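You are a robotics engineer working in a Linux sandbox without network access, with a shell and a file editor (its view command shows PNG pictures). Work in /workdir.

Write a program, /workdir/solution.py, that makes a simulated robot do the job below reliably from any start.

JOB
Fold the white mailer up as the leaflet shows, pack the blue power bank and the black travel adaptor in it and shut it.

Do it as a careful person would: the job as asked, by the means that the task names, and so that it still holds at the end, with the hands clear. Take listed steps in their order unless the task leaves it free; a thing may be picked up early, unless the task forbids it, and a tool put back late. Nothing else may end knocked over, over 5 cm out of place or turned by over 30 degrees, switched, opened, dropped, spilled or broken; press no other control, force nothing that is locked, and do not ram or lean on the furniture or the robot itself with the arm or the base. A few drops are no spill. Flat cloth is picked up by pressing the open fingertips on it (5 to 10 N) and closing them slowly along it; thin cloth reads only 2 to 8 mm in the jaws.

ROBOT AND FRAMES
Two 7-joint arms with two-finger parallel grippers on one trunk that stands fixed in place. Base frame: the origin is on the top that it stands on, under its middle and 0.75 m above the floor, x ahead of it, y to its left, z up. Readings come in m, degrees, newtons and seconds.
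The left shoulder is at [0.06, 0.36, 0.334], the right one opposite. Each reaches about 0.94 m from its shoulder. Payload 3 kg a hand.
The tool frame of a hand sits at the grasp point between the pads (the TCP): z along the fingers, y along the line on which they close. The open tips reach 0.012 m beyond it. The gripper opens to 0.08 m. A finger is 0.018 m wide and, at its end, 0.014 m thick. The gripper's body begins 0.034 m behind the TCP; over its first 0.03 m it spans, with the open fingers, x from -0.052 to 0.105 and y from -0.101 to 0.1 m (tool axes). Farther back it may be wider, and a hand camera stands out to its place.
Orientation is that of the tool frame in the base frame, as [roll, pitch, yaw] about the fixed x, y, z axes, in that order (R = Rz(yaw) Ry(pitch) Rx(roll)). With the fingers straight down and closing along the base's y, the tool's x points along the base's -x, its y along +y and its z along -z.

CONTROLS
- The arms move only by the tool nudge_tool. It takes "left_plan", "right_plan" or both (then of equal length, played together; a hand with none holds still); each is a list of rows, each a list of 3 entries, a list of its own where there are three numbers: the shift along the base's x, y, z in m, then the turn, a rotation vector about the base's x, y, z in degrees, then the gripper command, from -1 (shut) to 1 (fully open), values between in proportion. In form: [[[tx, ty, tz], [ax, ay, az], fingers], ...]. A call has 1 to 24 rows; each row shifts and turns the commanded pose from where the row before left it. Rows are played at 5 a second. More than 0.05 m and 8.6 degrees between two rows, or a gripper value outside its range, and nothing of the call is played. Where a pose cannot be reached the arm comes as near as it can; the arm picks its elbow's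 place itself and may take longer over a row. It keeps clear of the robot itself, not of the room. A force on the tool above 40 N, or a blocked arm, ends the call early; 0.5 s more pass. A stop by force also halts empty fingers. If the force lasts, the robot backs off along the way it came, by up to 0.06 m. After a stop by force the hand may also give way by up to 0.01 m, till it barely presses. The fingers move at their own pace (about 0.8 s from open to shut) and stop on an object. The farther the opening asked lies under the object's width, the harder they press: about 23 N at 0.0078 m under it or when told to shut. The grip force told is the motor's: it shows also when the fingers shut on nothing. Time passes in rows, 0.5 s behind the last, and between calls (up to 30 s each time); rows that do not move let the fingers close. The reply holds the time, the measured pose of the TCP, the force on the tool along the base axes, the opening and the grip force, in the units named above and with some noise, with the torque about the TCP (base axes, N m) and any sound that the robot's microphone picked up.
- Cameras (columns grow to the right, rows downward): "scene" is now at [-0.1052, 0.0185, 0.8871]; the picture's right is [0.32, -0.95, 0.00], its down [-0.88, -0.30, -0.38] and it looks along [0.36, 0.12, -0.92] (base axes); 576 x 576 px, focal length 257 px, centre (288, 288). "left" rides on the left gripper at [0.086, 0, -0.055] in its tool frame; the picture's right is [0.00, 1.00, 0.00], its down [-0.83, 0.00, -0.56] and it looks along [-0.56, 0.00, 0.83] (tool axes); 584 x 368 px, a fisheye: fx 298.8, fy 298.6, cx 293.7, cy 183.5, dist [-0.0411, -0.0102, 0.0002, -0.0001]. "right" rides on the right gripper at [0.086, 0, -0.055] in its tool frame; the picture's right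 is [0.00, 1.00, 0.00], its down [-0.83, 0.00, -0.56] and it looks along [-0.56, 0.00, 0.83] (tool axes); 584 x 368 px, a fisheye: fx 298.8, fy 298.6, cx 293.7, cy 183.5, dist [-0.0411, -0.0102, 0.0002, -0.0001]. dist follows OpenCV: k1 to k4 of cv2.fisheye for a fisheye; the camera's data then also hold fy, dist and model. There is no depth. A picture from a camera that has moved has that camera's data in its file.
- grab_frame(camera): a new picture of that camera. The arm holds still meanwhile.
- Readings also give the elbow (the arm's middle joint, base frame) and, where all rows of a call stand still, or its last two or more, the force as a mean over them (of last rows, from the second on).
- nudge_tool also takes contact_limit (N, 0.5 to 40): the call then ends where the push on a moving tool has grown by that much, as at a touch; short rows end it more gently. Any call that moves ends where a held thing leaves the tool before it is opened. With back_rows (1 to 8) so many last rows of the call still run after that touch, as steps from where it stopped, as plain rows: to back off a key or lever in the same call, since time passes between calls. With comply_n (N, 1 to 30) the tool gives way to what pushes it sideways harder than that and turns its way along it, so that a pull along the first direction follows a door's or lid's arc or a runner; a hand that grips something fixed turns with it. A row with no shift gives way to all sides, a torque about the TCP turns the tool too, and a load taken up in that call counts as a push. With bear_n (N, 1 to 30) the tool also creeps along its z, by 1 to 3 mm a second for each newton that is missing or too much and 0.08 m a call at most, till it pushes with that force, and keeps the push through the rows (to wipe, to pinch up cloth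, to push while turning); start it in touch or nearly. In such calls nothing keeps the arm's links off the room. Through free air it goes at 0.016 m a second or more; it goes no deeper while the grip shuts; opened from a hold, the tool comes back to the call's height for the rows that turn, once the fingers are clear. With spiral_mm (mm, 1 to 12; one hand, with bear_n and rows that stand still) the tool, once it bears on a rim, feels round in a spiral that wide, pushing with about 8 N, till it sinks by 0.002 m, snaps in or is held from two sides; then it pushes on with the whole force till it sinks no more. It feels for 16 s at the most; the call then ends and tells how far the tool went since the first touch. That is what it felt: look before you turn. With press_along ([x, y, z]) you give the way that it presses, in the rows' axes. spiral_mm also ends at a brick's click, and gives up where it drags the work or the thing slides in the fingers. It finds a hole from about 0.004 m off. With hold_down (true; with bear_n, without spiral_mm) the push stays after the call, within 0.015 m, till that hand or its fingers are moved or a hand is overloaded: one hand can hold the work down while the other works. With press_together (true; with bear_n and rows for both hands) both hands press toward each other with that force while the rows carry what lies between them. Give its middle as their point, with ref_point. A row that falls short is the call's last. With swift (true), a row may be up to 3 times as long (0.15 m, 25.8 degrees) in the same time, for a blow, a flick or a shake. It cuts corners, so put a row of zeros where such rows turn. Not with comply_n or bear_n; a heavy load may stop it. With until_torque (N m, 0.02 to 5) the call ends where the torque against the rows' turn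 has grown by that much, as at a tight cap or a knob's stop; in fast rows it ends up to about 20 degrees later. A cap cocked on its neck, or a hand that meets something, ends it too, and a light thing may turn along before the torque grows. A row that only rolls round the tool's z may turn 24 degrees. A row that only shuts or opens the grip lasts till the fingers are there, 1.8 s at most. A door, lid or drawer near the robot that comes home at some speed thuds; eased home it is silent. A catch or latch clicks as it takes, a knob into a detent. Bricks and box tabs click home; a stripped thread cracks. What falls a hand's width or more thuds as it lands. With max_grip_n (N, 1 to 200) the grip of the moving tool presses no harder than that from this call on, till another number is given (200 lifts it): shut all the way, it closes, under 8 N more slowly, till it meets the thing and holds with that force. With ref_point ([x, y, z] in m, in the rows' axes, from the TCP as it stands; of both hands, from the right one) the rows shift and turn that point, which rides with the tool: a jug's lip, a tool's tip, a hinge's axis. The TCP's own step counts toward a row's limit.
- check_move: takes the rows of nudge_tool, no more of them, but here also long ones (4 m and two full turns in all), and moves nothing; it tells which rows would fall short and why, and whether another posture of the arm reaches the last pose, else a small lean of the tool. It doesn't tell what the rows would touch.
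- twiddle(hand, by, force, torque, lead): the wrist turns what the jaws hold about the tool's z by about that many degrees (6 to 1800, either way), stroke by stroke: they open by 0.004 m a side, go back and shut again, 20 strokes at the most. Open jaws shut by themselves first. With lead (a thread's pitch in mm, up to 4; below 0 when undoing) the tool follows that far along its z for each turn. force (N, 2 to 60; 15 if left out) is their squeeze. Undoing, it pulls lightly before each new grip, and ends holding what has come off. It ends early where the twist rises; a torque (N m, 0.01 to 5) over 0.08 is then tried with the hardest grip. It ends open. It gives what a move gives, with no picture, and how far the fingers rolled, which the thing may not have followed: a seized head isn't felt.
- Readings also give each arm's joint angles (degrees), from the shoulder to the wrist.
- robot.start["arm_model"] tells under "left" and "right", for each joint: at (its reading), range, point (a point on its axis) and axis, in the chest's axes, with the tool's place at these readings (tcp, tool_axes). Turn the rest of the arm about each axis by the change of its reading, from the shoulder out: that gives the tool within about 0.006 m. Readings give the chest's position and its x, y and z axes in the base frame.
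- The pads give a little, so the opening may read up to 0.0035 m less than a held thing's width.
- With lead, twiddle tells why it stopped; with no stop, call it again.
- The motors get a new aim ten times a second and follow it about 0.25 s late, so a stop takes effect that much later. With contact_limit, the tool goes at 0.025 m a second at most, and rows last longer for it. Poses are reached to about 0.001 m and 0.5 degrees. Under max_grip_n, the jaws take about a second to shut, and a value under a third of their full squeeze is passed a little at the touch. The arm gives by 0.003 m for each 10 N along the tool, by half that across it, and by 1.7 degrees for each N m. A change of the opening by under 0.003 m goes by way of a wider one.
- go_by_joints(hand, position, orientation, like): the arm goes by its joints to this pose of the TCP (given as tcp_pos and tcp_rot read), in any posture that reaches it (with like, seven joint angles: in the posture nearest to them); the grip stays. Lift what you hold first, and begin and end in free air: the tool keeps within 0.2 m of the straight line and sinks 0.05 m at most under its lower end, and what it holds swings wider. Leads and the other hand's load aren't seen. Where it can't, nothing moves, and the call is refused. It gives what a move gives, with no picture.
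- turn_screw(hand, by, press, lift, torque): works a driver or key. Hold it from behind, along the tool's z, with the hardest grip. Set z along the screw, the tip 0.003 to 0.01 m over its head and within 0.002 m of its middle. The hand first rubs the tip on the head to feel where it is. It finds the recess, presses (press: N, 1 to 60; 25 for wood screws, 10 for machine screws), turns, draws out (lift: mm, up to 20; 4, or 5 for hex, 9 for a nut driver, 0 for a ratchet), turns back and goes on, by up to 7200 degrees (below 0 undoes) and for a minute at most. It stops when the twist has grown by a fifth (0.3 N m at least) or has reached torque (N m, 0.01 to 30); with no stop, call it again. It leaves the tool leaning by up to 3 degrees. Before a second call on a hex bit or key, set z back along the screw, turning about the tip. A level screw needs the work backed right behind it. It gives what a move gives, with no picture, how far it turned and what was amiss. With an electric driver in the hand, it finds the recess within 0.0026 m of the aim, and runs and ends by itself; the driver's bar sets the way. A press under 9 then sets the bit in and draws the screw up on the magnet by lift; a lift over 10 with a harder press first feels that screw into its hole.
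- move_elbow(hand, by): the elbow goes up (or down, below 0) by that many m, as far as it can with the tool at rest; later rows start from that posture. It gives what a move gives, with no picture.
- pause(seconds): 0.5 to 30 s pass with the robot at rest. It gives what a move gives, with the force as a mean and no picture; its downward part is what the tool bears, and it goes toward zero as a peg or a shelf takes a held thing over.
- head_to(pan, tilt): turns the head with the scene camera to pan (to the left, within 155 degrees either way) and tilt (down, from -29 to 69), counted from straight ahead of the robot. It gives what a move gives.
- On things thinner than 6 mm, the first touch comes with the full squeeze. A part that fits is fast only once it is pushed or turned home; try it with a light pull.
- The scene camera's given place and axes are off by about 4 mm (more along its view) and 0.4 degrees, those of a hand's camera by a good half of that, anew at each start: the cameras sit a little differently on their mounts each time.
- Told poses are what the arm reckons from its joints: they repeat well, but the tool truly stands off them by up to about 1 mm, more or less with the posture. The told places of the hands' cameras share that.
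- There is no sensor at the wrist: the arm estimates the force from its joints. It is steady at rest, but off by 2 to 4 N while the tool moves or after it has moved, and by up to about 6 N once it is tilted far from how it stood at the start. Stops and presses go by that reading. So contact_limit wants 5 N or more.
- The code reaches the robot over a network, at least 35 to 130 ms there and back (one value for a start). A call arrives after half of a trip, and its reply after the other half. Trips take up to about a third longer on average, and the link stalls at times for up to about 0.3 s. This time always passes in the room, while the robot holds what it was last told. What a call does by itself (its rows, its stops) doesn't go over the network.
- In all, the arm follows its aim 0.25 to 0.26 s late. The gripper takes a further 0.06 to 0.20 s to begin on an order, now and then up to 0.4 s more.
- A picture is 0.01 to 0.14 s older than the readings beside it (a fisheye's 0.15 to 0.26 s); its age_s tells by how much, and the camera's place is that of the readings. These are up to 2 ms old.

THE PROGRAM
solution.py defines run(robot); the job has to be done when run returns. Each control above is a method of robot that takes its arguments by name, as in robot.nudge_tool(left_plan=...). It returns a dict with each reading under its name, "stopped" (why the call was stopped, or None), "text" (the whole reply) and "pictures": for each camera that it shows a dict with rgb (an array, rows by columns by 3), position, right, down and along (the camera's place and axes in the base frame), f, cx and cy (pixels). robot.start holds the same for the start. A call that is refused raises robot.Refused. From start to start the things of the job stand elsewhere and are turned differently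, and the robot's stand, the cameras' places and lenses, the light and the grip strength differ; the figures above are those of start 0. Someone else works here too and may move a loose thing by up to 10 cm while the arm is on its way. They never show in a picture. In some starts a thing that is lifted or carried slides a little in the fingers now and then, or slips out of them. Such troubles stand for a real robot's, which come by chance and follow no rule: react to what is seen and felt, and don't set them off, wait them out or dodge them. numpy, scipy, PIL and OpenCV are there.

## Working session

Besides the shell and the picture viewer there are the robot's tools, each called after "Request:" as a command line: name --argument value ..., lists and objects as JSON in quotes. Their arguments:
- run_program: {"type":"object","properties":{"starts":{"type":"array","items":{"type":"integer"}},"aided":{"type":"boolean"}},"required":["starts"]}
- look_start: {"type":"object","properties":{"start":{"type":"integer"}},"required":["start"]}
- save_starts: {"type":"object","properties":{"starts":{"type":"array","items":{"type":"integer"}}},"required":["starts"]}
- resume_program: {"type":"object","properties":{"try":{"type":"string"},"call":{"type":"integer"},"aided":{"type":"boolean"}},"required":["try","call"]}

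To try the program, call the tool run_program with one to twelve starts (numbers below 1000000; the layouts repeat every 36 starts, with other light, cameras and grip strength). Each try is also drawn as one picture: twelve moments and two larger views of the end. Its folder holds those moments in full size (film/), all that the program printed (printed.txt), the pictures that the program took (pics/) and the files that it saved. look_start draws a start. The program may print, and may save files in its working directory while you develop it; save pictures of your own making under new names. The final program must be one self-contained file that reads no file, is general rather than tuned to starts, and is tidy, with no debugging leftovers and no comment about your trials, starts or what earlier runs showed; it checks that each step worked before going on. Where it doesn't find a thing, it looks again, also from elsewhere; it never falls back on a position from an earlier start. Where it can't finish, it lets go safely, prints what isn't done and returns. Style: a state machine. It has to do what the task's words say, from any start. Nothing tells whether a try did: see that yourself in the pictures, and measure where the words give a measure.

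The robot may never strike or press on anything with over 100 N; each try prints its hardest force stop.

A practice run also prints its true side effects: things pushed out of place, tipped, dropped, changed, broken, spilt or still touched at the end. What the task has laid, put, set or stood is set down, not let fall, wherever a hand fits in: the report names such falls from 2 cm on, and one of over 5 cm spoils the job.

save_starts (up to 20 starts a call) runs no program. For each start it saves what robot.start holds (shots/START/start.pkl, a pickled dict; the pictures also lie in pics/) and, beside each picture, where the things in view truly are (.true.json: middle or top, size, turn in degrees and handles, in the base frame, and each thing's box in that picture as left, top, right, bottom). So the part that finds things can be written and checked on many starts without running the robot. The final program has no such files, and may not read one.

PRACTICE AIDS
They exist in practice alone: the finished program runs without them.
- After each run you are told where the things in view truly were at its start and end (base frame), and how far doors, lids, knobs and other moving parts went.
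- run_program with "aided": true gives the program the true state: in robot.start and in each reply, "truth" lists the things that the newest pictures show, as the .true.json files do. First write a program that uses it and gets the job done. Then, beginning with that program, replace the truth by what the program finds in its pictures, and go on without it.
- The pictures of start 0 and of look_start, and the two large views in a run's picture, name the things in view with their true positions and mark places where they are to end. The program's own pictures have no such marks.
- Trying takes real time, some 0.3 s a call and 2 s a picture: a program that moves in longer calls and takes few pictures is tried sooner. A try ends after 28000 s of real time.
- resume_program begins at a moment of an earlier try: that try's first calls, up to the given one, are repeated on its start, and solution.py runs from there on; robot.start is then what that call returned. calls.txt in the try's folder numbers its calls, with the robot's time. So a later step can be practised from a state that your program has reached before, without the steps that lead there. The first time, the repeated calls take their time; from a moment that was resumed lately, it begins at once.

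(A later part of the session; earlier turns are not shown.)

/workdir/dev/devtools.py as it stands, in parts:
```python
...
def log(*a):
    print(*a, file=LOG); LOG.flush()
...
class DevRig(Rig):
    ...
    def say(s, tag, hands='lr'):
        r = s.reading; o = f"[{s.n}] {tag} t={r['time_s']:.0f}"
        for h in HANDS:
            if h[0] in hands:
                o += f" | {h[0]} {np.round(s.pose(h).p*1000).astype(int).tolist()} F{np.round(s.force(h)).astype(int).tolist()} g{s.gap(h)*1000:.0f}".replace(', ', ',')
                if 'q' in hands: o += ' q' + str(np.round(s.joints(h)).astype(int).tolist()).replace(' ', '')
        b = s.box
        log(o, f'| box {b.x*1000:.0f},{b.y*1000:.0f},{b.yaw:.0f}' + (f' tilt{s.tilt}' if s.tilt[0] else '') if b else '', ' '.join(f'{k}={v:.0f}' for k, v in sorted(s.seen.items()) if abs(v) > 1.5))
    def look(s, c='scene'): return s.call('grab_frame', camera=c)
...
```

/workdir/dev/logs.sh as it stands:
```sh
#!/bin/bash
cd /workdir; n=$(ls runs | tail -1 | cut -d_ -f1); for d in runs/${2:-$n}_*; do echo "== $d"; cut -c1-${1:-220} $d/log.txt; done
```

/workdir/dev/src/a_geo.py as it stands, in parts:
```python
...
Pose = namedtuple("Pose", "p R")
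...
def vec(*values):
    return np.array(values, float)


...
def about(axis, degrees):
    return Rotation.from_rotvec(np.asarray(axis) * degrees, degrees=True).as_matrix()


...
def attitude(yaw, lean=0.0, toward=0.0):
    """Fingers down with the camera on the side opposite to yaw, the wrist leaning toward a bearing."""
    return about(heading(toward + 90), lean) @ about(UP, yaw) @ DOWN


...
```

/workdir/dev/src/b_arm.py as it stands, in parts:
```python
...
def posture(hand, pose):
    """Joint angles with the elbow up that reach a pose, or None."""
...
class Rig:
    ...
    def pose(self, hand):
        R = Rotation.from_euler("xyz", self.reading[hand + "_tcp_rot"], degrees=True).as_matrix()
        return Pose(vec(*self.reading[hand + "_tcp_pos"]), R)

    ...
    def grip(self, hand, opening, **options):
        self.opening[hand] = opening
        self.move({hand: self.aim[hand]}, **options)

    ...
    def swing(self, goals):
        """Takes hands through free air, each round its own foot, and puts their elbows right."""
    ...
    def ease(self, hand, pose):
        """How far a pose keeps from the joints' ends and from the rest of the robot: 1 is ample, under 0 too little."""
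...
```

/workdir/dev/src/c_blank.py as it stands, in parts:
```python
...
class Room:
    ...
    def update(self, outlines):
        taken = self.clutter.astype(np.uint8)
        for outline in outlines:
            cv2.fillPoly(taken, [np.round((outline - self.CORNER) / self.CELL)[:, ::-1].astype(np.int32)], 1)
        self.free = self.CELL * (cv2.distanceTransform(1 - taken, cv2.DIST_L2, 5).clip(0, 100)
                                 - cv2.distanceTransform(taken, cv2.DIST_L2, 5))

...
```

```bash
cd /workdir; dev/logs.sh 220
```

```text
== runs/031_start9
Place(x=np.float64(0.06028079785992224), y=np.float64(0.0008940681492077295), yaw=-91.122450832563)
[2] over t=93 | l [182,66,85] F[1,1,-1] g40 q[65,-2,2,170,0,11,-5] | r [398,-47,83] F[3,0,0] g0 q[44,14,-2,145,1,21,-47] | box 61,1,-91 
[4] pushed t=96 | r [391,-47,12] F[2,0,0] g0 | box 58,2,-91 
[5] hold t=98 | l [182,65,15] F[-3,2,22] g40 | box 58,2,-91 
[6] lift t=100 | r [373,-47,58] F[7,-4,0] g0 | box 57,3,-92 T=42
[7] rest t=102 | r [394,-47,22] F[0,0,0] g0 | box 57,3,-92 T=16
[8] 100 t=106 | r [317,-45,68] F[4,1,3] g0 | box 57,3,-92 T=97
[9] 110 t=107 | r [308,-45,66] F[4,-2,2] g0 | box 57,3,-92 T=107
[10] 120 t=108 | r [299,-45,62] F[2,0,5] g0 | box 57,3,-92 T=118
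[11] 130 t=109 | r [291,-44,56] F[2,0,4] g0 | box 57,3,-92 T=128
[12] 140 t=110 | r [285,-44,50] F[2,0,4] g0 | box 57,3,-92 T=138
[13] 150 t=111 | r [279,-44,43] F[1,0,4] g0 | box 57,3,-92 T=148
[14] 160 t=112 | r [275,-44,34] F[1,0,4] g0 | box 57,3,-92 T=158
[15] held t=118 | r [275,-44,34] F[1,0,4] g0 | box 57,3,-92 T=158
[16] back t=121 | r [349,-46,63] F[1,-1,0] g0 | box 57,3,-92 T=93
[19] look t=125 | box 57,3,-92 T=93
Place(x=np.float64(0.0563277675489256), y=np.float64(0.002995731719523607), yaw=-91.78367963904432)
[27] dragged t=139 | box 124,-1,-91 T=93
Place(x=np.float64(0.12377149329903836), y=np.float64(-0.0008734267515626694), yaw=-90.9376839859907)
[28] over t=141 | l [333,163,83] F[1,1,0] g0 q[41,1,-5,167,-2,12,37] | r [326,-172,82] F[2,-1,0] g0 q[34,0,1,169,0,12,36] | box 124,-1,-91 T=93
[30] squeeze t=145 | l [333,153,12] F[1,5,4] g0 | r [327,-164,12] F[4,-6,6] g0 | box 124,-1,-91 T=93
[31] lift t=147 | l [333,138,56] F[-1,7,2] g0 | r [326,-148,55] F[-1,-8,3] g0 | box 123,0,-91 T=93 lw=42 rw=42
[32] rest t=149 | l [333,164,47] F[1,0,-1] g0 | r [326,-174,46] F[0,0,-1] g0 | box 122,0,-91 T=93 lw=16 rw=16
[33] turned t=153 | l [333,153,21] F[1,2,1] g0 q[30,18,1,162,-25,0,-35] | r [326,-164,20] F[1,0,1] g0 q[28,17,-1,162,-38,0,-24] | box 122,0,-91 T=93 lw=16 rw=16
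[34] 120 t=156 | l [331,62,58] F[-1,4,1] g0 q[29,14,15,154,-17,13,-31] | r [327,-72,57] F[2,-2,1] g0 q[22,14,20,155,-23,13,-25] | box 122,-3,-91 T=93 lw=118 rw=122
[35] 130 t=158 | l [331,57,51] F[0,2,2] g0 | r [328,-67,50] F[1,-1,1] g0 | box 122,-3,-91 T=93 lw=128 rw=132
[36] 140 t=159 | l [331,53,43] F[1,1,2] g0 | r [328,-63,42] F[2,-1,2] g0 | box 122,-3,-91 T=93 lw=140 rw=142
[37] 150 t=160 | l [332,51,36] F[1,0,2] g0 | r [328,-62,34] F[1,0,1] g0 | box 122,-3,-91 T=93 lw=149 rw=152
[38] held t=165 | l [332,51,36] F[1,0,2] g0 | r [328,-62,34] F[1,0,2] g0 | box 122,-3,-91 T=93 lw=149 rw=152
[39] back t=168 | l [332,108,59] F[0,1,1] g0 | r [326,-119,58] F[2,0,0] g0 | box 122,-3,-91 T=93 lw=87 rw=89
[42] look t=173 | box 122,-3,-91 T=93 lw=87 rw=89
```

```bash
cd /workdir/dev; cat > x3.py <<'E'
def experiment(robot):
    rig = DevRig(robot)
    rig.opening.update(left=0.08, right=0)
    # left camera looks level along -y at the right hand
    rig.swing({'left': Pose(vec(0.42, 0.12, 0.22), attitude(-90, 56, -90 + 180) @ np.eye(3))} if False else {'left': Pose(vec(0.40, 0.15, 0.20), attitude(90, 0, 0))})
    for name, yaw, lean in (('a', 0, 0), ('b', 90, 0), ('c', 180, 0)):
        rig.swing({'right': Pose(vec(0.40, -0.12, 0.20), attitude(yaw))})
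        if name == 'a':
            R = about(vec(1, 0, 0), -50) @ attitude(-90)
            log(R, rig.ease('left', Pose(vec(0.40, 0.05, 0.15), R)))
            rig.swing({'left': Pose(vec(0.46, 0.06, 0.17), R)})
        rig.look('left'); rig.say(name); log(rig.pose('right'))
    rig.grip('right', 0.08); rig.swing({'right': Pose(vec(0.40, -0.12, 0.20), attitude(90))}); rig.look('left'); log(rig.pose('right'))
E
python3 - <<'E'
import os; os.chdir('/workdir/tmp')
for f in ('a_geo','b_arm'): exec(open(f'/workdir/dev/src/{f}.py').read())
al=vec(-0.56,0,0.83)
for yaw in (90,-90):
  for lean in (35,50):
    R=attitude(yaw,lean,90); p=Pose(vec(0.46,0.06,0.17),R); q=posture('left',p); print(yaw,lean,R@al,p.p+R@vec(0.086,0,-0.055),None if q is None else q.round())
E
```

```text
90 35 [ 5.36408166e-17 -1.73432974e-02 -1.00109900e+00] [0.46       0.02109963 0.26438094] [ 25.   5.   9. 142.  69.  30.  63.]
90 50 [ 2.19821625e-17 -2.75855826e-01 -9.62498604e-01] [0.46       0.04685271 0.27123314] [ 17.   7.  11. 142.  87.  41.  43.]
-90 35 [ 7.84460021e-17 -9.34793587e-01 -3.58693392e-01] [0.46       0.16199378 0.16572579] [  24.    5.   10.  142.   69.   30. -117.]
-90 50 [ 7.09775717e-17 -9.95777949e-01 -1.04528828e-01] [0.46       0.15741218 0.1394735 ] [  16.    7.   13.  142.   87.   41. -137.]
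```

```bash
cd /workdir; ls; ls dev dev/src; wc -l dev/src/*.py dev/*.py; ls runs | tail -5; cat dev/build.sh dev/logs.sh
```

```text
__pycache__
dev
pics
runs
shots
solution.py
start0
tmp
dev:
build.sh
cam.py
devtools.py
e1.py
e10.py
e11.py
e2.py
e3.py
e4.py
e5.py
e6.py
e7.py
e8.py
e9.py
fitcol.py
fold.py
kin.py
last.sh
lib.py
logs.sh
mk.sh
push.py
src
titems.py
tpush.py
x1.py
x2.py
x3.py

dev/src:
a_geo.py
b_arm.py
c_blank.py
f_items.py
g_slide.py
h_fold.py
   70 dev/src/a_geo.py
  226 dev/src/b_arm.py
  161 dev/src/c_blank.py
  115 dev/src/f_items.py
   78 dev/src/g_slide.py
   18 dev/src/h_fold.py
   13 dev/cam.py
   95 dev/devtools.py
   17 dev/e1.py
   25 dev/e10.py
   14 dev/e11.py
   15 dev/e2.py
   24 dev/e3.py
   36 dev/e4.py
   32 dev/e5.py
   25 dev/e6.py
   25 dev/e7.py
   30 dev/e8.py
   16 dev/e9.py
   26 dev/fitcol.py
   37 dev/fold.py
   30 dev/kin.py
   70 dev/lib.py
   79 dev/push.py
   32 dev/titems.py
   22 dev/tpush.py
   14 dev/x1.py
   49 dev/x2.py
   13 dev/x3.py
 1407 total
027_start9
028_start9
029_start9
030_start9
031_start9
#!/bin/bash
cd /workdir; cat dev/src/*.py dev/devtools.py "$@" > solution.py; python3 -m py_compile solution.py
#!/bin/bash
cd /workdir; n=$(ls runs | tail -1 | cut -d_ -f1); for d in runs/${2:-$n}_*; do echo "== $d"; cut -c1-${1:-220} $d/log.txt; done
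```

```bash
cd /workdir; cat dev/src/a_geo.py dev/src/b_arm.py
```

```text
import math
from collections import namedtuple

import cv2
import numpy as np
from scipy.spatial.transform import Rotation

# ---------------------------------------------------------------------------- geometry

Pose = namedtuple("Pose", "p R")
HANDS = ("left", "right")
SIDE = {"left": 1, "right": -1}
OTHER = {"left": "right", "right": "left"}
UP = np.array([0.0, 0.0, 1.0])
DOWN = np.diag([-1.0, 1.0, -1.0])
TIP = 0.0124
TIP_CORNERS = np.array([(x, y, TIP) for x in (-0.009, 0.009) for y in (-0.0145, 0.0145)])


class Trouble(Exception):
    """A step that did not work."""


def vec(*values):
    return np.array(values, float)


def heading(degrees):
    return vec(math.cos(math.radians(degrees)), math.sin(math.radians(degrees)), 0)


def bearing(v):
    return math.degrees(math.atan2(v[1], v[0]))


def wrap(degrees, middle=0.0):
    return (degrees - middle + 180) % 360 - 180 + middle


def about(axis, degrees):
    return Rotation.from_rotvec(np.asarray(axis) * degrees, degrees=True).as_matrix()


def turned(v, degrees):
    """Plane vectors turned about the origin; broadcasts."""
    c, s = np.cos(np.radians(degrees)), np.sin(np.radians(degrees))
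    return np.stack([c * v[..., 0] - s * v[..., 1], s * v[..., 0] + c * v[..., 1]], -1)


def attitude(yaw, lean=0.0, toward=0.0):
    """Fingers down with the camera on the side opposite to yaw, the wrist leaning toward a bearing."""
    return about(heading(toward + 90), lean) @ about(UP, yaw) @ DOWN


def extent(R, direction):
    """How far the shut fingertips stand out from the TCP along a direction."""
    return float((TIP_CORNERS @ R.T @ direction).max())


def tip_over(point, height, R):
    """The pose with the shut fingertips over a point and their lowest corner at a height."""
    p = vec(point[0], point[1], 0) - R[:, 2] * TIP
    p[2] = height + extent(R, -UP)
    return Pose(p, R)


def shifted(pose, shift):
    return Pose(pose.p + shift, pose.R)


# ---------------------------------------------------------------------------- model of the arms

FOOT = {"left": vec(0.06, 0.36, 0), "right": vec(0.06, -0.36, 0)}
JOINT_LOW = vec(-164, -99, -164, 6, -164, -33, -209)
JOINT_HIGH = vec(164, 99, 164, 174, 164, 179, 119)
LINKS = ((0, 0.333, 0), (0, 0, -90), (0, 0.316, 90), (0.0825, 0, 90), (-0.0825, 0.384, -90), (0, 0, 90),
         (0.088, 0, 90))
# Capsules (link, end, end, radius); link 7 is the tool frame.
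CAPSULES = ((0, (0, 0, -0.27), (0, 0, -0.2), 0.075), (0, (0, 0, -0.15), (0, 0, 0), 0.06),
            (0, (0, -0.07, 0), (0, 0.07, 0), 0.06), (2, (0, 0, -0.22), (0, 0, -0.07), 0.06),
            (2, (0.0825, -0.06, 0), (0.0825, 0.06, 0), 0.055), (4, (0, 0, -0.32), (0, 0, -0.2), 0.055),
            (4, (0, -0.04, -0.2), (0, -0.085, -0.05), 0.04), (4, (0, 0, 0), (0, -0.08, 0), 0.05),
            (5, (0.088, -0.01, 0), (0.088, 0.04, 0), 0.046), (6, (0, 0, 0.06), (0, 0, 0.09), 0.045),
            (7, (0, -0.075, -0.068), (0, 0.075, -0.068), 0.034), (7, (0.04, 0, -0.09), (0.088, 0, -0.062), 0.022))
BALLS_EACH = 5
WRIST_BALLS = slice(6 * BALLS_EACH, None)
POST = np.array([(0, 0, 0.02, 0.05)] + [(x, 0, 0.085, 0.032) for x in (-0.08, -0.04, 0, 0.025, 0.048)]
                + [(-0.16 * (z - 0.1), 0, z, 0.022) for z in np.arange(0.12, 0.85, 0.03)])


def link_frames(hand, q):
    m = -SIDE[hand]
    angles = np.radians([m * q[0], q[1], m * q[2], -q[3], m * q[4], 180 - q[5], m * q[6] + 180])
    frame, frames = np.eye(4), []
    frame[:3, 3] = FOOT[hand] + 0.001 * UP
    for (a, d, twist), angle in zip(LINKS, angles):
        ct, st = math.cos(math.radians(twist)), math.sin(math.radians(twist))
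        c, s = math.cos(angle), math.sin(angle)
        frame = frame @ np.array([[c, -s, 0, a], [s * ct, c * ct, -st, -st * d], [s * st, c * st, ct, ct * d],
                                  [0, 0, 0, 1]])
        frames.append(frame)
    tool = frame.copy()
    tool[:3, 3] += 0.2072 * frame[:3, 2]
    return frames + [tool]


def polar(hand, pose):
    """A pose as seen from the arm's foot: bearing, radius, height, twist of the hand and its lean."""
    offset = pose.p - FOOT[hand]
    azimuth = bearing(offset)
    R = about(UP, -azimuth) @ pose.R
    axis = np.cross(UP, -R[:, 2])
    lean = axis * math.degrees(math.acos(np.clip(-R[2, 2], -1, 1))) / max(np.linalg.norm(axis), 1e-9)
    level = about(lean, -1) @ R
    twist = wrap(bearing(-level[:, 0]), -45 * SIDE[hand])
    return vec(azimuth, math.hypot(*offset[:2]), pose.p[2], twist, lean[0], lean[1])


def from_polar(hand, values):
    azimuth, radius, height, twist, lean_x, lean_y = values
    R = about(UP, azimuth) @ about(vec(lean_x, lean_y, 0), 1) @ about(UP, twist) @ DOWN
    return Pose(FOOT[hand] + radius * heading(azimuth) + height * UP, R)


def posture(hand, pose):
    """Joint angles with the elbow up that reach a pose, or None."""
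    m = -SIDE[hand]
    azimuth, _, _, twist, _, _ = polar(hand, pose)
    q = vec(m * azimuth, 15, 0, 145, 0, 20, np.clip(-m * twist, -205, 115))
    for i in range(40):
        frames = link_frames(hand, q)
        tool = frames[7]
        error = np.r_[pose.p - tool[:3, 3], 0.3 * Rotation.from_matrix(pose.R @ tool[:3, :3].T).as_rotvec()]
        if i > 8 and np.linalg.norm(error) < 1e-4:
            return q
        axes = np.array([f[:3, 2] for f in frames[:7]]) * vec(m, 1, m, -1, m, -1, m)[:, None]
        arms = tool[:3, 3] - np.array([f[:3, 3] for f in frames[:7]])
        jacobian = np.vstack([np.cross(axes, arms).T, 0.3 * axes.T])
        inverse = jacobian.T @ np.linalg.inv(jacobian @ jacobian.T + 1e-5 * np.eye(6))
        change = np.degrees(inverse @ error)
        if i < 8:
            change -= 0.6 * (np.eye(7) - inverse @ jacobian) @ (q * vec(0, 0, 1, 0, 1, 0, 0))
        q = np.clip(q + change * min(1, 20 / max(np.abs(change).max(), 1e-9)), JOINT_LOW, JOINT_HIGH)
    return None


def balls(hand, q):
    """The arm as balls: rows of x, y, z, radius."""
    frames, rows = link_frames(hand, q), []
    for link, a, b, radius in CAPSULES:
        points = np.linspace(a, b, BALLS_EACH) @ frames[link][:3, :3].T + frames[link][:3, 3]
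        rows.append(np.c_[points, np.full(BALLS_EACH, radius)])
    return np.vstack(rows)


def gap_between(a, b):
    return float((np.linalg.norm(a[:, None, :3] - b[None, :, :3], axis=2) - a[:, None, 3] - b[None, :, 3]).min())


def clearance(hand, q, other_q):
    """The least room between an arm and its own foot, the post and the other arm."""
    own = balls(hand, q)
    return min(gap_between(own[WRIST_BALLS], own[:3 * BALLS_EACH]),
               gap_between(own, np.vstack([POST, balls(OTHER[hand], other_q)])))


# ---------------------------------------------------------------------------- moving the arms

OPEN = 0.08


def rest_pose(hand):
    return Pose(FOOT[hand] + vec(0.36, 0, 0.26), attitude(0))


REST_POSTURE = {hand: posture(hand, rest_pose(hand)) for hand in HANDS}


class Rig:
    """Keeps track of the commanded poses and turns paths of poses into rows."""

    def __init__(self, robot):
        self.robot = robot
        self.reading = robot.start
        self.aim = {hand: self.pose(hand) for hand in HANDS}
        self.opening = {hand: self.gap(hand) for hand in HANDS}
        self.walls = (-1.0, 1.0)

    def call(self, name, **arguments):
        reply = getattr(self.robot, name)(**arguments)
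        if "time_s" in reply:
            self.reading = reply
        return reply

    def pose(self, hand):
        R = Rotation.from_euler("xyz", self.reading[hand + "_tcp_rot"], degrees=True).as_matrix()
        return Pose(vec(*self.reading[hand + "_tcp_pos"]), R)

    def joints(self, hand):
        return vec(*self.reading[hand + "_joint angles"])

    def force(self, hand):
        return vec(*self.reading[hand + "_contact_force"])

    def gap(self, hand):
        return self.reading[hand + "_finger_gap"]

    def rows(self, paths, step):
        rows = {hand: [] for hand in paths}
        last = {hand: self.aim[hand] for hand in paths}
        for i in range(max(len(path) for path in paths.values())):
            moves = {}
            for hand, path in paths.items():
                pose = path[min(i, len(path) - 1)]
                moves[hand] = (pose.p - last[hand].p,
                               Rotation.from_matrix(pose.R @ last[hand].R.T).as_rotvec(degrees=True))
                last[hand] = pose
            count = max(1, *(math.ceil(max(np.linalg.norm(shift) / step, np.linalg.norm(turn) / 8.4) - 1e-6)
                             for shift, turn in moves.values()))
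            for hand, (shift, turn) in moves.items():
                rows[hand] += [((shift / count).tolist(), (turn / count).tolist())] * count
        return rows, last

    def move(self, paths, step=0.048, wait=0, **options):
        """Plays a pose or a list of poses for each hand named; False if it was stopped or fell short."""
        paths = {hand: [path] if isinstance(path, Pose) else path for hand, path in paths.items()}
        rows, ends = self.rows(paths, step)
        plans = {hand: [[list(shift), list(turn), float(np.clip(2 * self.opening[hand] / OPEN - 1, -1, 1))]
                        for shift, turn in rows[hand] + [([0, 0, 0], [0, 0, 0])] * wait] for hand in paths}
        count = len(next(iter(plans.values())))
        size = math.ceil(count / math.ceil(count / 24))
        for first in range(0, count, size):
            reply = self.call("nudge_tool", **{hand + "_plan": plan[first:first + size]
                                               for hand, plan in plans.items()}, **options)
            if reply["stopped"] or "out of reach" in reply["text"]:
                self.aim.update({hand: self.pose(hand) for hand in paths})
                return False
        self.aim.update(ends)
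        return True

    def must(self, paths, **options):
        if not self.move(paths, **options):
            raise Trouble("a move was stopped or fell short")

    def grip(self, hand, opening, **options):
        self.opening[hand] = opening
        self.move({hand: self.aim[hand]}, **options)

    def by(self, hand, shift, **options):
        return self.move({hand: shifted(self.aim[hand], shift)}, **options)

    def swing(self, goals):
        """Takes hands through free air, each round its own foot, and puts their elbows right."""
        ends = {hand: (polar(hand, self.aim[hand]), polar(hand, goal)) for hand, goal in goals.items()}
        for count in range(1, 60):
            paths = {hand: [from_polar(hand, values) for values in np.linspace(a, b, count + 1)[1:]]
                     for hand, (a, b) in ends.items()}
            if len(next(iter(self.rows(paths, 0.048)[0].values()))) == count:
                break
        arrived = self.move(paths)
        for hand, goal in goals.items():
            q = posture(hand, goal)
            if q is not None and (not arrived or np.abs(q - self.joints(hand)).max() > 35):
                try:
                    reply = self.call("go_by_joints", hand=hand, position=goal.p.tolist(), like=q.tolist(),
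                                      orientation=Rotation.from_matrix(goal.R).as_euler("xyz", degrees=True).tolist())
                    self.aim[hand] = self.pose(hand) if reply["stopped"] else goal
                except self.robot.Refused:
                    pass
            if np.linalg.norm(self.pose(hand).p - goal.p) > 0.01:
                raise Trouble("the %s hand did not get to its place" % hand)

    def reach(self, hand, pose, opening, slow=0.004):
        """Comes down on a pose from above, the last bit slowly."""
        self.opening[hand] = opening
        self.swing({hand: shifted(pose, 0.07 * UP)})
        self.must({hand: shifted(pose, slow * UP)}, step=0.022)
        return self.move({hand: pose}, step=0.003)

    def rest(self, *hands):
        goals = {hand: rest_pose(hand) for hand in hands if np.linalg.norm(self.aim[hand].p - rest_pose(hand).p) > 0.02}
        if goals:
            self.swing(goals)

    def ease(self, hand, pose):
        """How far a pose keeps from the joints' ends and from the rest of the robot: 1 is ample, under 0 too little."""
        q = posture(hand, pose)
        if q is None:
            return -1.0
        joints = min((q - JOINT_LOW).min(), (JOINT_HIGH - q).min() + 2, (q[5] + 4) * 1.2, (100 - abs(q[4])) / 2)
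        room = clearance(hand, q, REST_POSTURE[OTHER[hand]])
        body = balls(hand, q)
        walls = min((body[:, 1] - body[:, 3]).min() - self.walls[0], self.walls[1] - (body[:, 1] + body[:, 3]).max())
        return min(1.0, (joints - 4) / 12, (room - 0.012) / 0.03, walls / 0.02)
```

```bash
cd /workdir; cat dev/src/c_blank.py dev/src/h_fold.py dev/devtools.py dev/x2.py
```

```text
# ---------------------------------------------------------------------------- the blank and the room

# The mailer's frame: X along the front wall, Y from the middle of the bottom toward the lid.
CARD = 0.003
HALF_OUTLINE = np.array([
    (0.012, -0.134), (0.090, -0.134), (0.090, -0.132), (0.121, -0.130), (0.146, -0.116), (0.146, -0.0628),
    (0.166, -0.0628), (0.166, -0.0588), (0.243, -0.056), (0.243, 0.056), (0.166, 0.0588), (0.166, 0.0628),
    (0.146, 0.0628), (0.146, 0.116), (0.121, 0.130), (0.090, 0.132), (0.082, 0.137), (0.093, 0.138), (0.105, 0.144),
    (0.121, 0.157), (0.133, 0.170), (0.145, 0.187), (0.145, 0.224), (0.082, 0.246), (0.082, 0.253), (0.0765, 0.253),
    (0.0765, 0.298), (0.071, 0.312), (0.057, 0.318)])
OUTLINE = np.vstack([HALF_OUTLINE, HALF_OUTLINE[::-1] * (-1, 1)])
MIDDLE = vec(0, 0.061)


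class Place(namedtuple("Place", "x y yaw")):
    """Where a thing lies on the table."""

    def at(self, X=0.0, Y=0.0, z=0.0):
        return vec(self.x, self.y, z) + X * heading(self.yaw) + Y * heading(self.yaw + 90)

    def spread(self, points):
        return turned(points, self.yaw) + (self.x, self.y)

    def moved(self, shift):
        return Place(self.x + shift[0], self.y + shift[1], self.yaw)


class Room:
    """A map of the table: its bounds and what else lies on it."""

    CELL = 0.01
    CORNER = vec(-0.6, -1.0)
    SHAPE = (150, 210)

    def __init__(self, table, clutter):
        self.table = table
        self.clutter = clutter
        self.update([])

    @classmethod
    def cells(cls):
        return np.stack(np.indices(cls.SHAPE), -1) * cls.CELL + cls.CORNER

    def update(self, outlines):
        taken = self.clutter.astype(np.uint8)
        for outline in outlines:
            cv2.fillPoly(taken, [np.round((outline - self.CORNER) / self.CELL)[:, ::-1].astype(np.int32)], 1)
        self.free = self.CELL * (cv2.distanceTransform(1 - taken, cv2.DIST_L2, 5).clip(0, 100)
                                 - cv2.distanceTransform(taken, cv2.DIST_L2, 5))

    def distance(self, points):
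        """From points to the nearest thing on the table."""
        index = np.clip(np.round((points[..., :2] - self.CORNER) / self.CELL), 0, np.array(self.SHAPE) - 1).astype(int)
        return self.free[index[..., 0], index[..., 1]]

    def inside(self, points):
        """From points to the table's edge; below 0 beyond it."""
        x0, x1, y0, y1 = self.table
        x, y = points[..., 0], points[..., 1]
        return np.minimum(np.minimum(x - x0, x1 - x), np.minimum(y - y0, y1 - y))


# ---------------------------------------------------------------------------- planning how the flat blank slides

GYRATION = 0.15
PUSH_LENGTHS = vec(0.008, 0.016, 0.026, 0.04, 0.06, 0.08, 0.105, 0.13, 0.16, 0.19, 0.22, 0.25)
RIM = OUTLINE[[3, 4, 8, 9, 21, 22, 27, 28]]
RIM = np.vstack([RIM, RIM * (-1, 1), [(0, -0.134), (0, 0.318), (0.243, 0), (-0.243, 0)]]) - MIDDLE
Pushes = namedtuple("Pushes", "way turn shift tip")


def edge_pushes():
    """For seats of a fingertip round the blank and lengths of a push: how the blank and the tip move."""
    seats = []
    for a, b, count in (((0.035, -0.134), (0.095, -0.134), 3), ((0.146, -0.101), (0.146, -0.095), 1),
                        ((0.185, -0.058), (0.22, -0.057), 2), ((0.243, -0.035), (0.243, 0.035), 3),
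                        ((0.22, 0.057), (0.185, 0.058), 2), ((0.146, 0.095), (0.146, 0.101), 1),
                        ((0.145, 0.205), (0.145, 0.21), 1), ((0.125, 0.231), (0.115, 0.2345), 1),
                        ((0.0765, 0.285), (0.0765, 0.29), 1), ((0.04, 0.318), (0.0, 0.318), 2)):
        inward = heading(bearing(np.subtract(b, a)) + 90)[:2]
        seats += [(point - 0.012 * inward, inward, (-14, 0, 14)) for point in np.linspace(a, b, count)]
    for point, way, spread in (((0.158, -0.075), 135, 50), ((0.158, 0.075), -135, 50), ((0.127, 0.143), -174, 50),
                               ((0.089, 0.256), -145, 40)):
        seats.append((vec(*point), heading(way)[:2], np.linspace(-spread, spread, 5)))
    seats += [(point * (-1, 1), way * (-1, 1), slants) for point, way, slants in seats if point[0] > 1e-6]
    seat, way, force = np.array([(point - MIDDLE, way, turned(way, slant))
                                 for point, way, slants in seats for slant in slants]).transpose(1, 0, 2)
    spin = (seat[:, 0] * force[:, 1] - seat[:, 1] * force[:, 0]) / GYRATION ** 2
    spin[np.abs(spin) < 1e-3] = 1e-3
    speed = np.linalg.norm(force + spin[:, None] * turned(seat, 90), axis=1)
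    turn = np.degrees((spin / speed)[:, None] * PUSH_LENGTHS)
    pole = (turned(force, 90) / spin[:, None])[:, None]
    shift = pole - turned(pole, turn)
    tip = np.concatenate([(seat - 0.03 * way)[:, None], seat[:, None], shift + turned(seat[:, None], turn)], 1)
    return Pushes(way, turn, shift, tip)


PUSHES = edge_pushes()


def within_reach(hand, points, room):
    """Where an upright hand can work on the table."""
    radius = np.linalg.norm(points - FOOT[hand][:2], axis=-1)
    x, outward = points[..., 0], points[..., 1] * SIDE[hand]
    return ((radius > 0.32) & (radius < 0.72) & (x > np.where(outward > 0.15, 0.2, 0.15)) & (outward > -0.16)
            & (outward < 0.62) & (room.distance(points) > 0.035))


def plan_slide(place, goal, room):
    """The first move of a cheap series of pushes on the edge, which turn, and drags, which shift.

    Gives (None, shift, None) for a drag and (hand, path of the fingertip, bearing of its way in) for a push.
    """
    def middle(p):
        return np.r_[p.spread(MIDDLE), p.yaw]

    def risk(states):
        rim = states[:, None, :2] + turned(RIM[None], states[:, 2:])
        hit = np.maximum(0.02 - room.distance(rim).min(1), 0)
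        overhang = np.maximum(-room.inside(rim).min(1) - 0.08, 0)
        return (hit / 0.015) ** 2 + (overhang / 0.04) ** 2

    start, end = middle(place), middle(goal)
    if abs(wrap(start[2] - end[2])) < 2:
        return None, end[:2] - start[:2], None
    spots = np.array([(x, y) for x in np.arange(0.11, 0.26, 0.035) for y in np.arange(-0.16, 0.17, 0.08)] + [end[:2]])
    states, cost, first = start[None], np.zeros(1), None
    best_cost, best_move = math.inf, None
    for _ in range(8):
        tips = states[:, None, None, :2] + turned(PUSHES.tip[None], states[:, 2][:, None, None])
        left, right = (np.logical_and.accumulate(within_reach(hand, tips, room), 2)[:, :, 2:] for hand in HANDS)
        i, j, k = np.nonzero(left | right)
        pushed = np.c_[states[i, :2] + turned(PUSHES.shift[j, k], states[i, 2]), states[i, 2] + PUSHES.turn[j, k]]
        risks = np.zeros(left.shape)
        risks[i, j, k] = risk(pushed)
        push_cost = cost[i] + 1 + np.maximum.accumulate(risks, 2)[i, j, k] + 0.6 * (PUSH_LENGTHS[k] / 0.25) ** 2
        use_right = right[i, j, k] & (~left[i, j, k] | (tips[i, j, 1, 1] + tips[i, j, k + 2, 1] > 0))
        m, n = np.indices((len(states), len(spots))).reshape(2, -1)
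        dragged = np.c_[spots[n], states[m, 2]]
        way = np.linalg.norm((dragged - states[m])[:, :2], axis=1)
        drag_cost = (cost[m] + 0.7 + way / 0.1 + np.maximum(risk(dragged), risk((dragged + states[m]) / 2))
                     + 10 * (way < 0.02))
        first = np.vstack([np.c_[j, k, use_right], np.c_[n, n * 0 - 1, n * 0]]) if first is None else first[np.r_[i, m]]
        states, cost = np.vstack([pushed, dragged]), np.r_[push_cost, drag_cost]
        askew = np.abs(wrap(states[:, 2] - end[2]))
        remainder = np.linalg.norm((states - end)[:, :2], axis=1) / 0.1
        total = cost + remainder + np.where(askew < 3.4, askew / 3.4, 50 + askew / 3)
        if total.min() < best_cost:
            best_cost, best_move = total.min(), first[total.argmin()]
        order = np.argsort(cost + 0.7 * remainder + askew / 17)[:3000]
        distinct = np.unique(np.round(states[order] / (0.03, 0.04, 11.5)).astype(int), axis=0, return_index=True)[1]
        keep = order[np.sort(distinct)[:30]]
        states, cost, first = states[keep], cost[keep], first[keep]
        if cost.min() + 1 > best_cost:
            break
    j, k, hand = best_move
    if k < 0:
        return None, spots[j] - start[:2], None
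    return HANDS[hand], start[:2] + turned(PUSHES.tip[j, :k + 3], place.yaw), bearing(PUSHES.way[j]) + place.yaw


# ---------------------------------------------------------------------------- folding

class Flap(namedtuple("Flap", "hinge outward length R")):
    """A panel with a level hinge on the table, and how a shut hand stands that pushes it from its edge."""

    def at(self, distance, height):
        """The tip's side that faces the hinge at that distance from it, its lowest corner at that height."""
        pose = tip_over(self.hinge, height, self.R)
        ahead = (pose.p - self.hinge) @ self.outward - extent(self.R, -self.outward)
        return shifted(pose, (distance - ahead) * self.outward)

    def arc(self, angle, overlap, squeeze=0.0):
        """The tip behind the panel at that angle, that far past its edge, and pressed that far toward the hinge."""
        s, c = math.sin(math.radians(angle)), math.cos(math.radians(angle))
        radius = self.length - squeeze - overlap * (angle > 90)
        return self.at(radius * c + CARD / 2 * s, radius * s + CARD / 2 * (1 - c) - overlap * (angle <= 90))


# ============================================================ DEV ONLY
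LOG = open('log.txt', 'w')
np.set_printoptions(precision=4, suppress=True, linewidth=200)
def log(*a):
    print(*a, file=LOG); LOG.flush()
SH={'front wall':'F','back wall':'B','lid':'L','tuck flap':'T','left front ear':'lfe','right front ear':'rfe','left back ear':'lbe','right back ear':'rbe','left outer wall':'lo','left wall top':'lt','left inner wall':'li','right outer wall':'ro','right wall top':'rt','right inner wall':'ri','left lid wing':'lw','right lid wing':'rw'}
class DevRig(Rig):
    def __init__(s, robot):
        s.n = 0; s.things = {}; s.ang = {}; s.seen = {}; s.verbose = False; s.box = None
        super().__init__(robot); s.take(robot.start)
        for h in HANDS:
            if robot.start[h + '_grip_force'] > 3: s.opening[h] = 0
    def take(s, r):
        tr = r.get('truth', [])
        if isinstance(tr, dict): tr = tr.get('things', [])
        s.seen = {}; s.fresh = set()
        for t in tr:
            n = t['name']; s.things[n] = t; s.fresh.add(n)
            if n == 'white mailer': s.box = Place(t['centre'][0], t['centre'][1], t['yaw']); s.tilt = (t.get('tilt'), t['centre'][2])
            elif n.startswith('white mailer ') and n[13:] in SH: s.ang[SH[n[13:]]] = s.seen[SH[n[13:]]] = t['now']
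        Y = []
        for n, t in s.things.items():
            if n in s.fresh and n[13:] in ('front wall', 'back wall', 'left outer wall', 'right outer wall'):
                Y.append((n[13:], vec(*t['pivot'])))
        s.pivots = dict(Y)
    def call(s, name, **kw):
        try: r = super().call(name, **kw)
        except s.robot.Refused as e:
            log('   REFUSED', name, str(e)[:200]); raise
        s.n += 1; s.take(r)
        extra = ' '.join(l for l in r['text'].split('\n') if not l.startswith(('left_','right_','time_s','chest','head pan','pictures','truth','left joints','right joints','stopped','stops so far')))
        if name != 'grab_frame' and (r.get('stopped') or extra.strip()): log(f'   [{s.n}] {name}', r.get('stopped') and str(r['stopped'])[:110] or '', extra[:220])
        return r
    def say(s, tag, hands='lr'):
        r = s.reading; o = f"[{s.n}] {tag} t={r['time_s']:.0f}"
        for h in HANDS:
            if h[0] in hands:
                o += f" | {h[0]} {np.round(s.pose(h).p*1000).astype(int).tolist()} F{np.round(s.force(h)).astype(int).tolist()} g{s.gap(h)*1000:.0f}".replace(', ', ',')
                if 'q' in hands: o += ' q' + str(np.round(s.joints(h)).astype(int).tolist()).replace(' ', '')
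        b = s.box
        log(o, f'| box {b.x*1000:.0f},{b.y*1000:.0f},{b.yaw:.0f}' + (f' tilt{s.tilt}' if s.tilt[0] else '') if b else '', ' '.join(f'{k}={v:.0f}' for k, v in sorted(s.seen.items()) if abs(v) > 1.5))
    def look(s, c='scene'): return s.call('grab_frame', camera=c)
class TruthEyes:
    def __init__(s, rig):
        s.rig = rig; s.places = {}; s.room = None
    def survey(s):
        rig = s.rig; rig.call('head_to', pan=0, tilt=69); rig.look()
        k = STAND(rig)
        table, boxes = {'A': ((-0.45, 0.37, -0.68, 0.88), [(-0.41,-0.12,-0.25,0.5), (-0.14,0.11,0.72,0.95)]),
                        'B': ((-0.1, 0.72, -0.59, 0.95), [(0.42,0.7,-0.13,0.9), (0.19,0.43,-0.53,-0.30)]),
                        'C': ((-0.1, 0.72, -0.95, 0.56), [(0.42,0.7,-0.53,0.11), (0.19,0.43,-0.9,-0.68)])}[k]
        P = Room.cells(); cl = np.zeros(Room.SHAPE, bool)
        for x0, x1, y0, y1 in boxes: cl |= (P[...,0] > x0) & (P[...,0] < x1) & (P[...,1] > y0) & (P[...,1] < y1)
        s.room = Room(table, cl); rig.walls = (table[2], table[3] + 0.03)
        for it in (BANK, ADAPTOR): s.item(it)
    def get(s, it):
        t = s.rig.things[it.name]; s.places[it] = Place(t['centre'][0], t['centre'][1], t['yaw']); return s.places[it]
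    def item(s, it):
        s.rig.look()
        for c in HANDS:
            if it.name not in s.rig.fresh: s.rig.look(c)
        if it.name not in s.rig.fresh: log('   not seen', it.name)
        return s.get(it)
    def item_near(s, it, place, hand):
        s.rig.look(hand); p = s.get(it); return p._replace(yaw=wrap(p.yaw, place.yaw))
    def blank(s):
        s.rig.look()
        for it in (BANK, ADAPTOR):
            if it.name in s.rig.fresh: s.get(it)
        s.rig.say('blank', ''); return s.rig.box
def STAND(rig):
    b = rig.box
    if b.y < -0.1: return 'C'
    return 'B' if any(abs(b.x - x) < 0.012 and abs(b.y - y) < 0.012 and abs(wrap(b.yaw - a)) < 5 for x, y, a in ((0.17,0.11,135),(0.08,0.15,-91),(0.16,0.19,-140),(0.08,0.18,-77))) else 'A'
def run(robot):
    import traceback
    try: experiment(robot)
    except Exception: log(traceback.format_exc())
def fine_box(rig):
    """box place from the pivots of the parts"""
    P = {'front wall': (0, -0.0615), 'back wall': (0, 0.0615), 'left outer wall': (-0.093, 0), 'right outer wall': (0.093, 0)}
    flat = {'tuck flap': (0, 0.254), 'lid': (0, 0.134), 'left lid wing': (-0.082, 0.194), 'right lid wing': (0.082, 0.194)}
    b = rig.box; A = [(0, 0)]; W = [(b.x, b.y)]
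    for n, t in rig.things.items():
        if n in rig.fresh and 'pivot' in t and t['pivot'][2] < 0.0035:
            loc = turned(vec(*t['pivot'][:2]) - (b.x, b.y), -b.yaw)
            if n[13:] in P or n[13:] in flat: A.append({**P, **flat}[n[13:]]); W.append(t['pivot'][:2])
    A, W = np.array(A, float), np.array(W, float); a, w = A - A.mean(0), W - W.mean(0)
    if len(A) < 3: return b
    yaw = math.degrees(math.atan2((a[:,0]*w[:,1]-a[:,1]*w[:,0]).sum(), (a*w).sum())); o = W.mean(0) - turned(A.mean(0), yaw)
    res = np.abs(turned(A, yaw) + o - W).max()
    if res > 0.002: log('   fine_box residual', res)
    return Place(o[0], o[1], yaw)
def first_lift(flap, top=45, bias=0.003):
    return [flap.arc(a, 0.0005, bias) for a in np.linspace(0, top, 10)]
def second_lift(flap, top, bias=0.002):
    return [flap.arc(a, 0.011, bias) for a in [16, 16, 22, 28, 34, 40, 47, 54, 62, 70] + list(range(80, top + 1, 10))]
def tuck(rig):
    box = fine_box(rig); log(box); hand, other = 'right', 'left'
    flap = Flap(box.at(0.04, 0.254), heading(box.yaw + 90), 0.0665, attitude(box.yaw + 180)); L = flap.length
    hold = tip_over(box.at(-0.068, 0.12), CARD, attitude(box.yaw + 18))
    rig.opening.update(left=0.04, right=0)
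    rig.swing({hand: flap.at(L + 0.004, 0.07), other: shifted(hold, 0.07 * UP)}); rig.say('over', 'lrq')
    rig.must({hand: flap.at(L + 0.004, 0.006), other: shifted(hold, 0.004 * UP)}, step=0.02)
    rig.must({hand: [flap.at(L + 0.004, -0.0005), flap.at(L - 0.003, -0.0005)]}, step=0.003); rig.say('pushed', hand[0])
    flap = flap._replace(hinge=flap.hinge - 0.003 * flap.outward)
    rig.must({other: shifted(hold, -0.007 * UP)}, step=0.002); rig.say('hold', other[0])
    rig.must({hand: first_lift(flap)}); rig.say('lift', hand[0])
    rig.must({hand: [flap.arc(45, 0.001, -0.005), flap.at(L + 0.004, 0.55 * L), flap.arc(16, 0.011, -0.006)]}, step=0.012); rig.say('rest', hand[0])
    rig.must({hand: second_lift(flap, 100)}); rig.say('100', hand[0])
    if rig.ang['T'] < 45: raise Trouble('not raised')
    for a in (110, 120, 130, 140, 150, 160):
        ok = rig.move({hand: [flap.arc(a - 5, 0.013), flap.arc(a, 0.013)]}, wait=1); rig.say('%d' % a, hand[0])
        if not ok or rig.force(hand)[2] > 12: break
    rig.call('pause', seconds=5); rig.say('held', hand[0])
    rig.move({hand: [flap.arc(b, 0.013) for b in np.arange(a, 60, -10)]}, wait=2); rig.say('back', hand[0])
    rig.move({h: shifted(rig.aim[h], 0.08 * UP) for h in HANDS})
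def wings(rig):
    box = fine_box(rig); log(box); L = 0.063
    def both(f, turn): return {h: f(Flap(box.at(-SIDE[h] * 0.082, 0.206), heading(box.yaw + 90 + 90 * SIDE[h]), L, attitude(box.yaw + 90 - turn * SIDE[h]))) for h in HANDS}
    rig.opening.update(left=0, right=0)
    rig.swing(both(lambda f: f.at(L + 0.008, 0.07), 0)); rig.say('over', 'lrq')
    rig.must(both(lambda f: f.at(L + 0.008, 0.005), 0), step=0.02)
    rig.must(both(lambda f: [f.at(L + 0.008, -0.0005), f.at(L - 0.0015, -0.0005)], 0), step=0.003); rig.say('squeeze')
    rig.must(both(lambda f: first_lift(f, 45, 0.002), 0)); rig.say('lift')
    rig.must(both(lambda f: [f.arc(45, 0.001, -0.005), f.at(L + 0.01, 0.55 * L)], 0), step=0.012); rig.say('rest')
    rig.must(both(lambda f: [f.at(L + 0.01, 0.55 * L), f.arc(16, 0.011, -0.007)], 90), step=0.012); rig.say('turned', 'lrq')
    rig.must(both(lambda f: second_lift(f, 120, 0.0015), 90)); rig.say('120', 'lrq')
    for a in (130, 140, 150):
        ok = rig.move(both(lambda f: [f.arc(a - 5, 0.013 + (a - 125) / 3000), f.arc(a, 0.013 + (a - 120) / 3000)], 90), wait=1); rig.say('%d' % a)
        if not ok or rig.force('left')[2] > 12: break
    rig.call('pause', seconds=5); rig.say('held')
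    rig.move(both(lambda f: [f.arc(b, 0.014) for b in np.arange(a - 10, 60, -10)], 90), wait=2); rig.say('back')
    rig.move({h: shifted(rig.aim[h], 0.06 * UP) for h in HANDS})
def experiment(robot):
    rig = DevRig(robot); rig.look()
    tuck(rig)
    rig.rest(*HANDS); rig.look(); rig.say('look', '')
    box = fine_box(rig); log(box)
    Slider(rig, None).drag([box.at(0, 0.1)], vec(0.12 - box.x, -box.y)); rig.rest(*HANDS); rig.look(); rig.say('dragged', '')
    wings(rig)
    rig.rest(*HANDS); rig.look(); rig.say('look', '')
```

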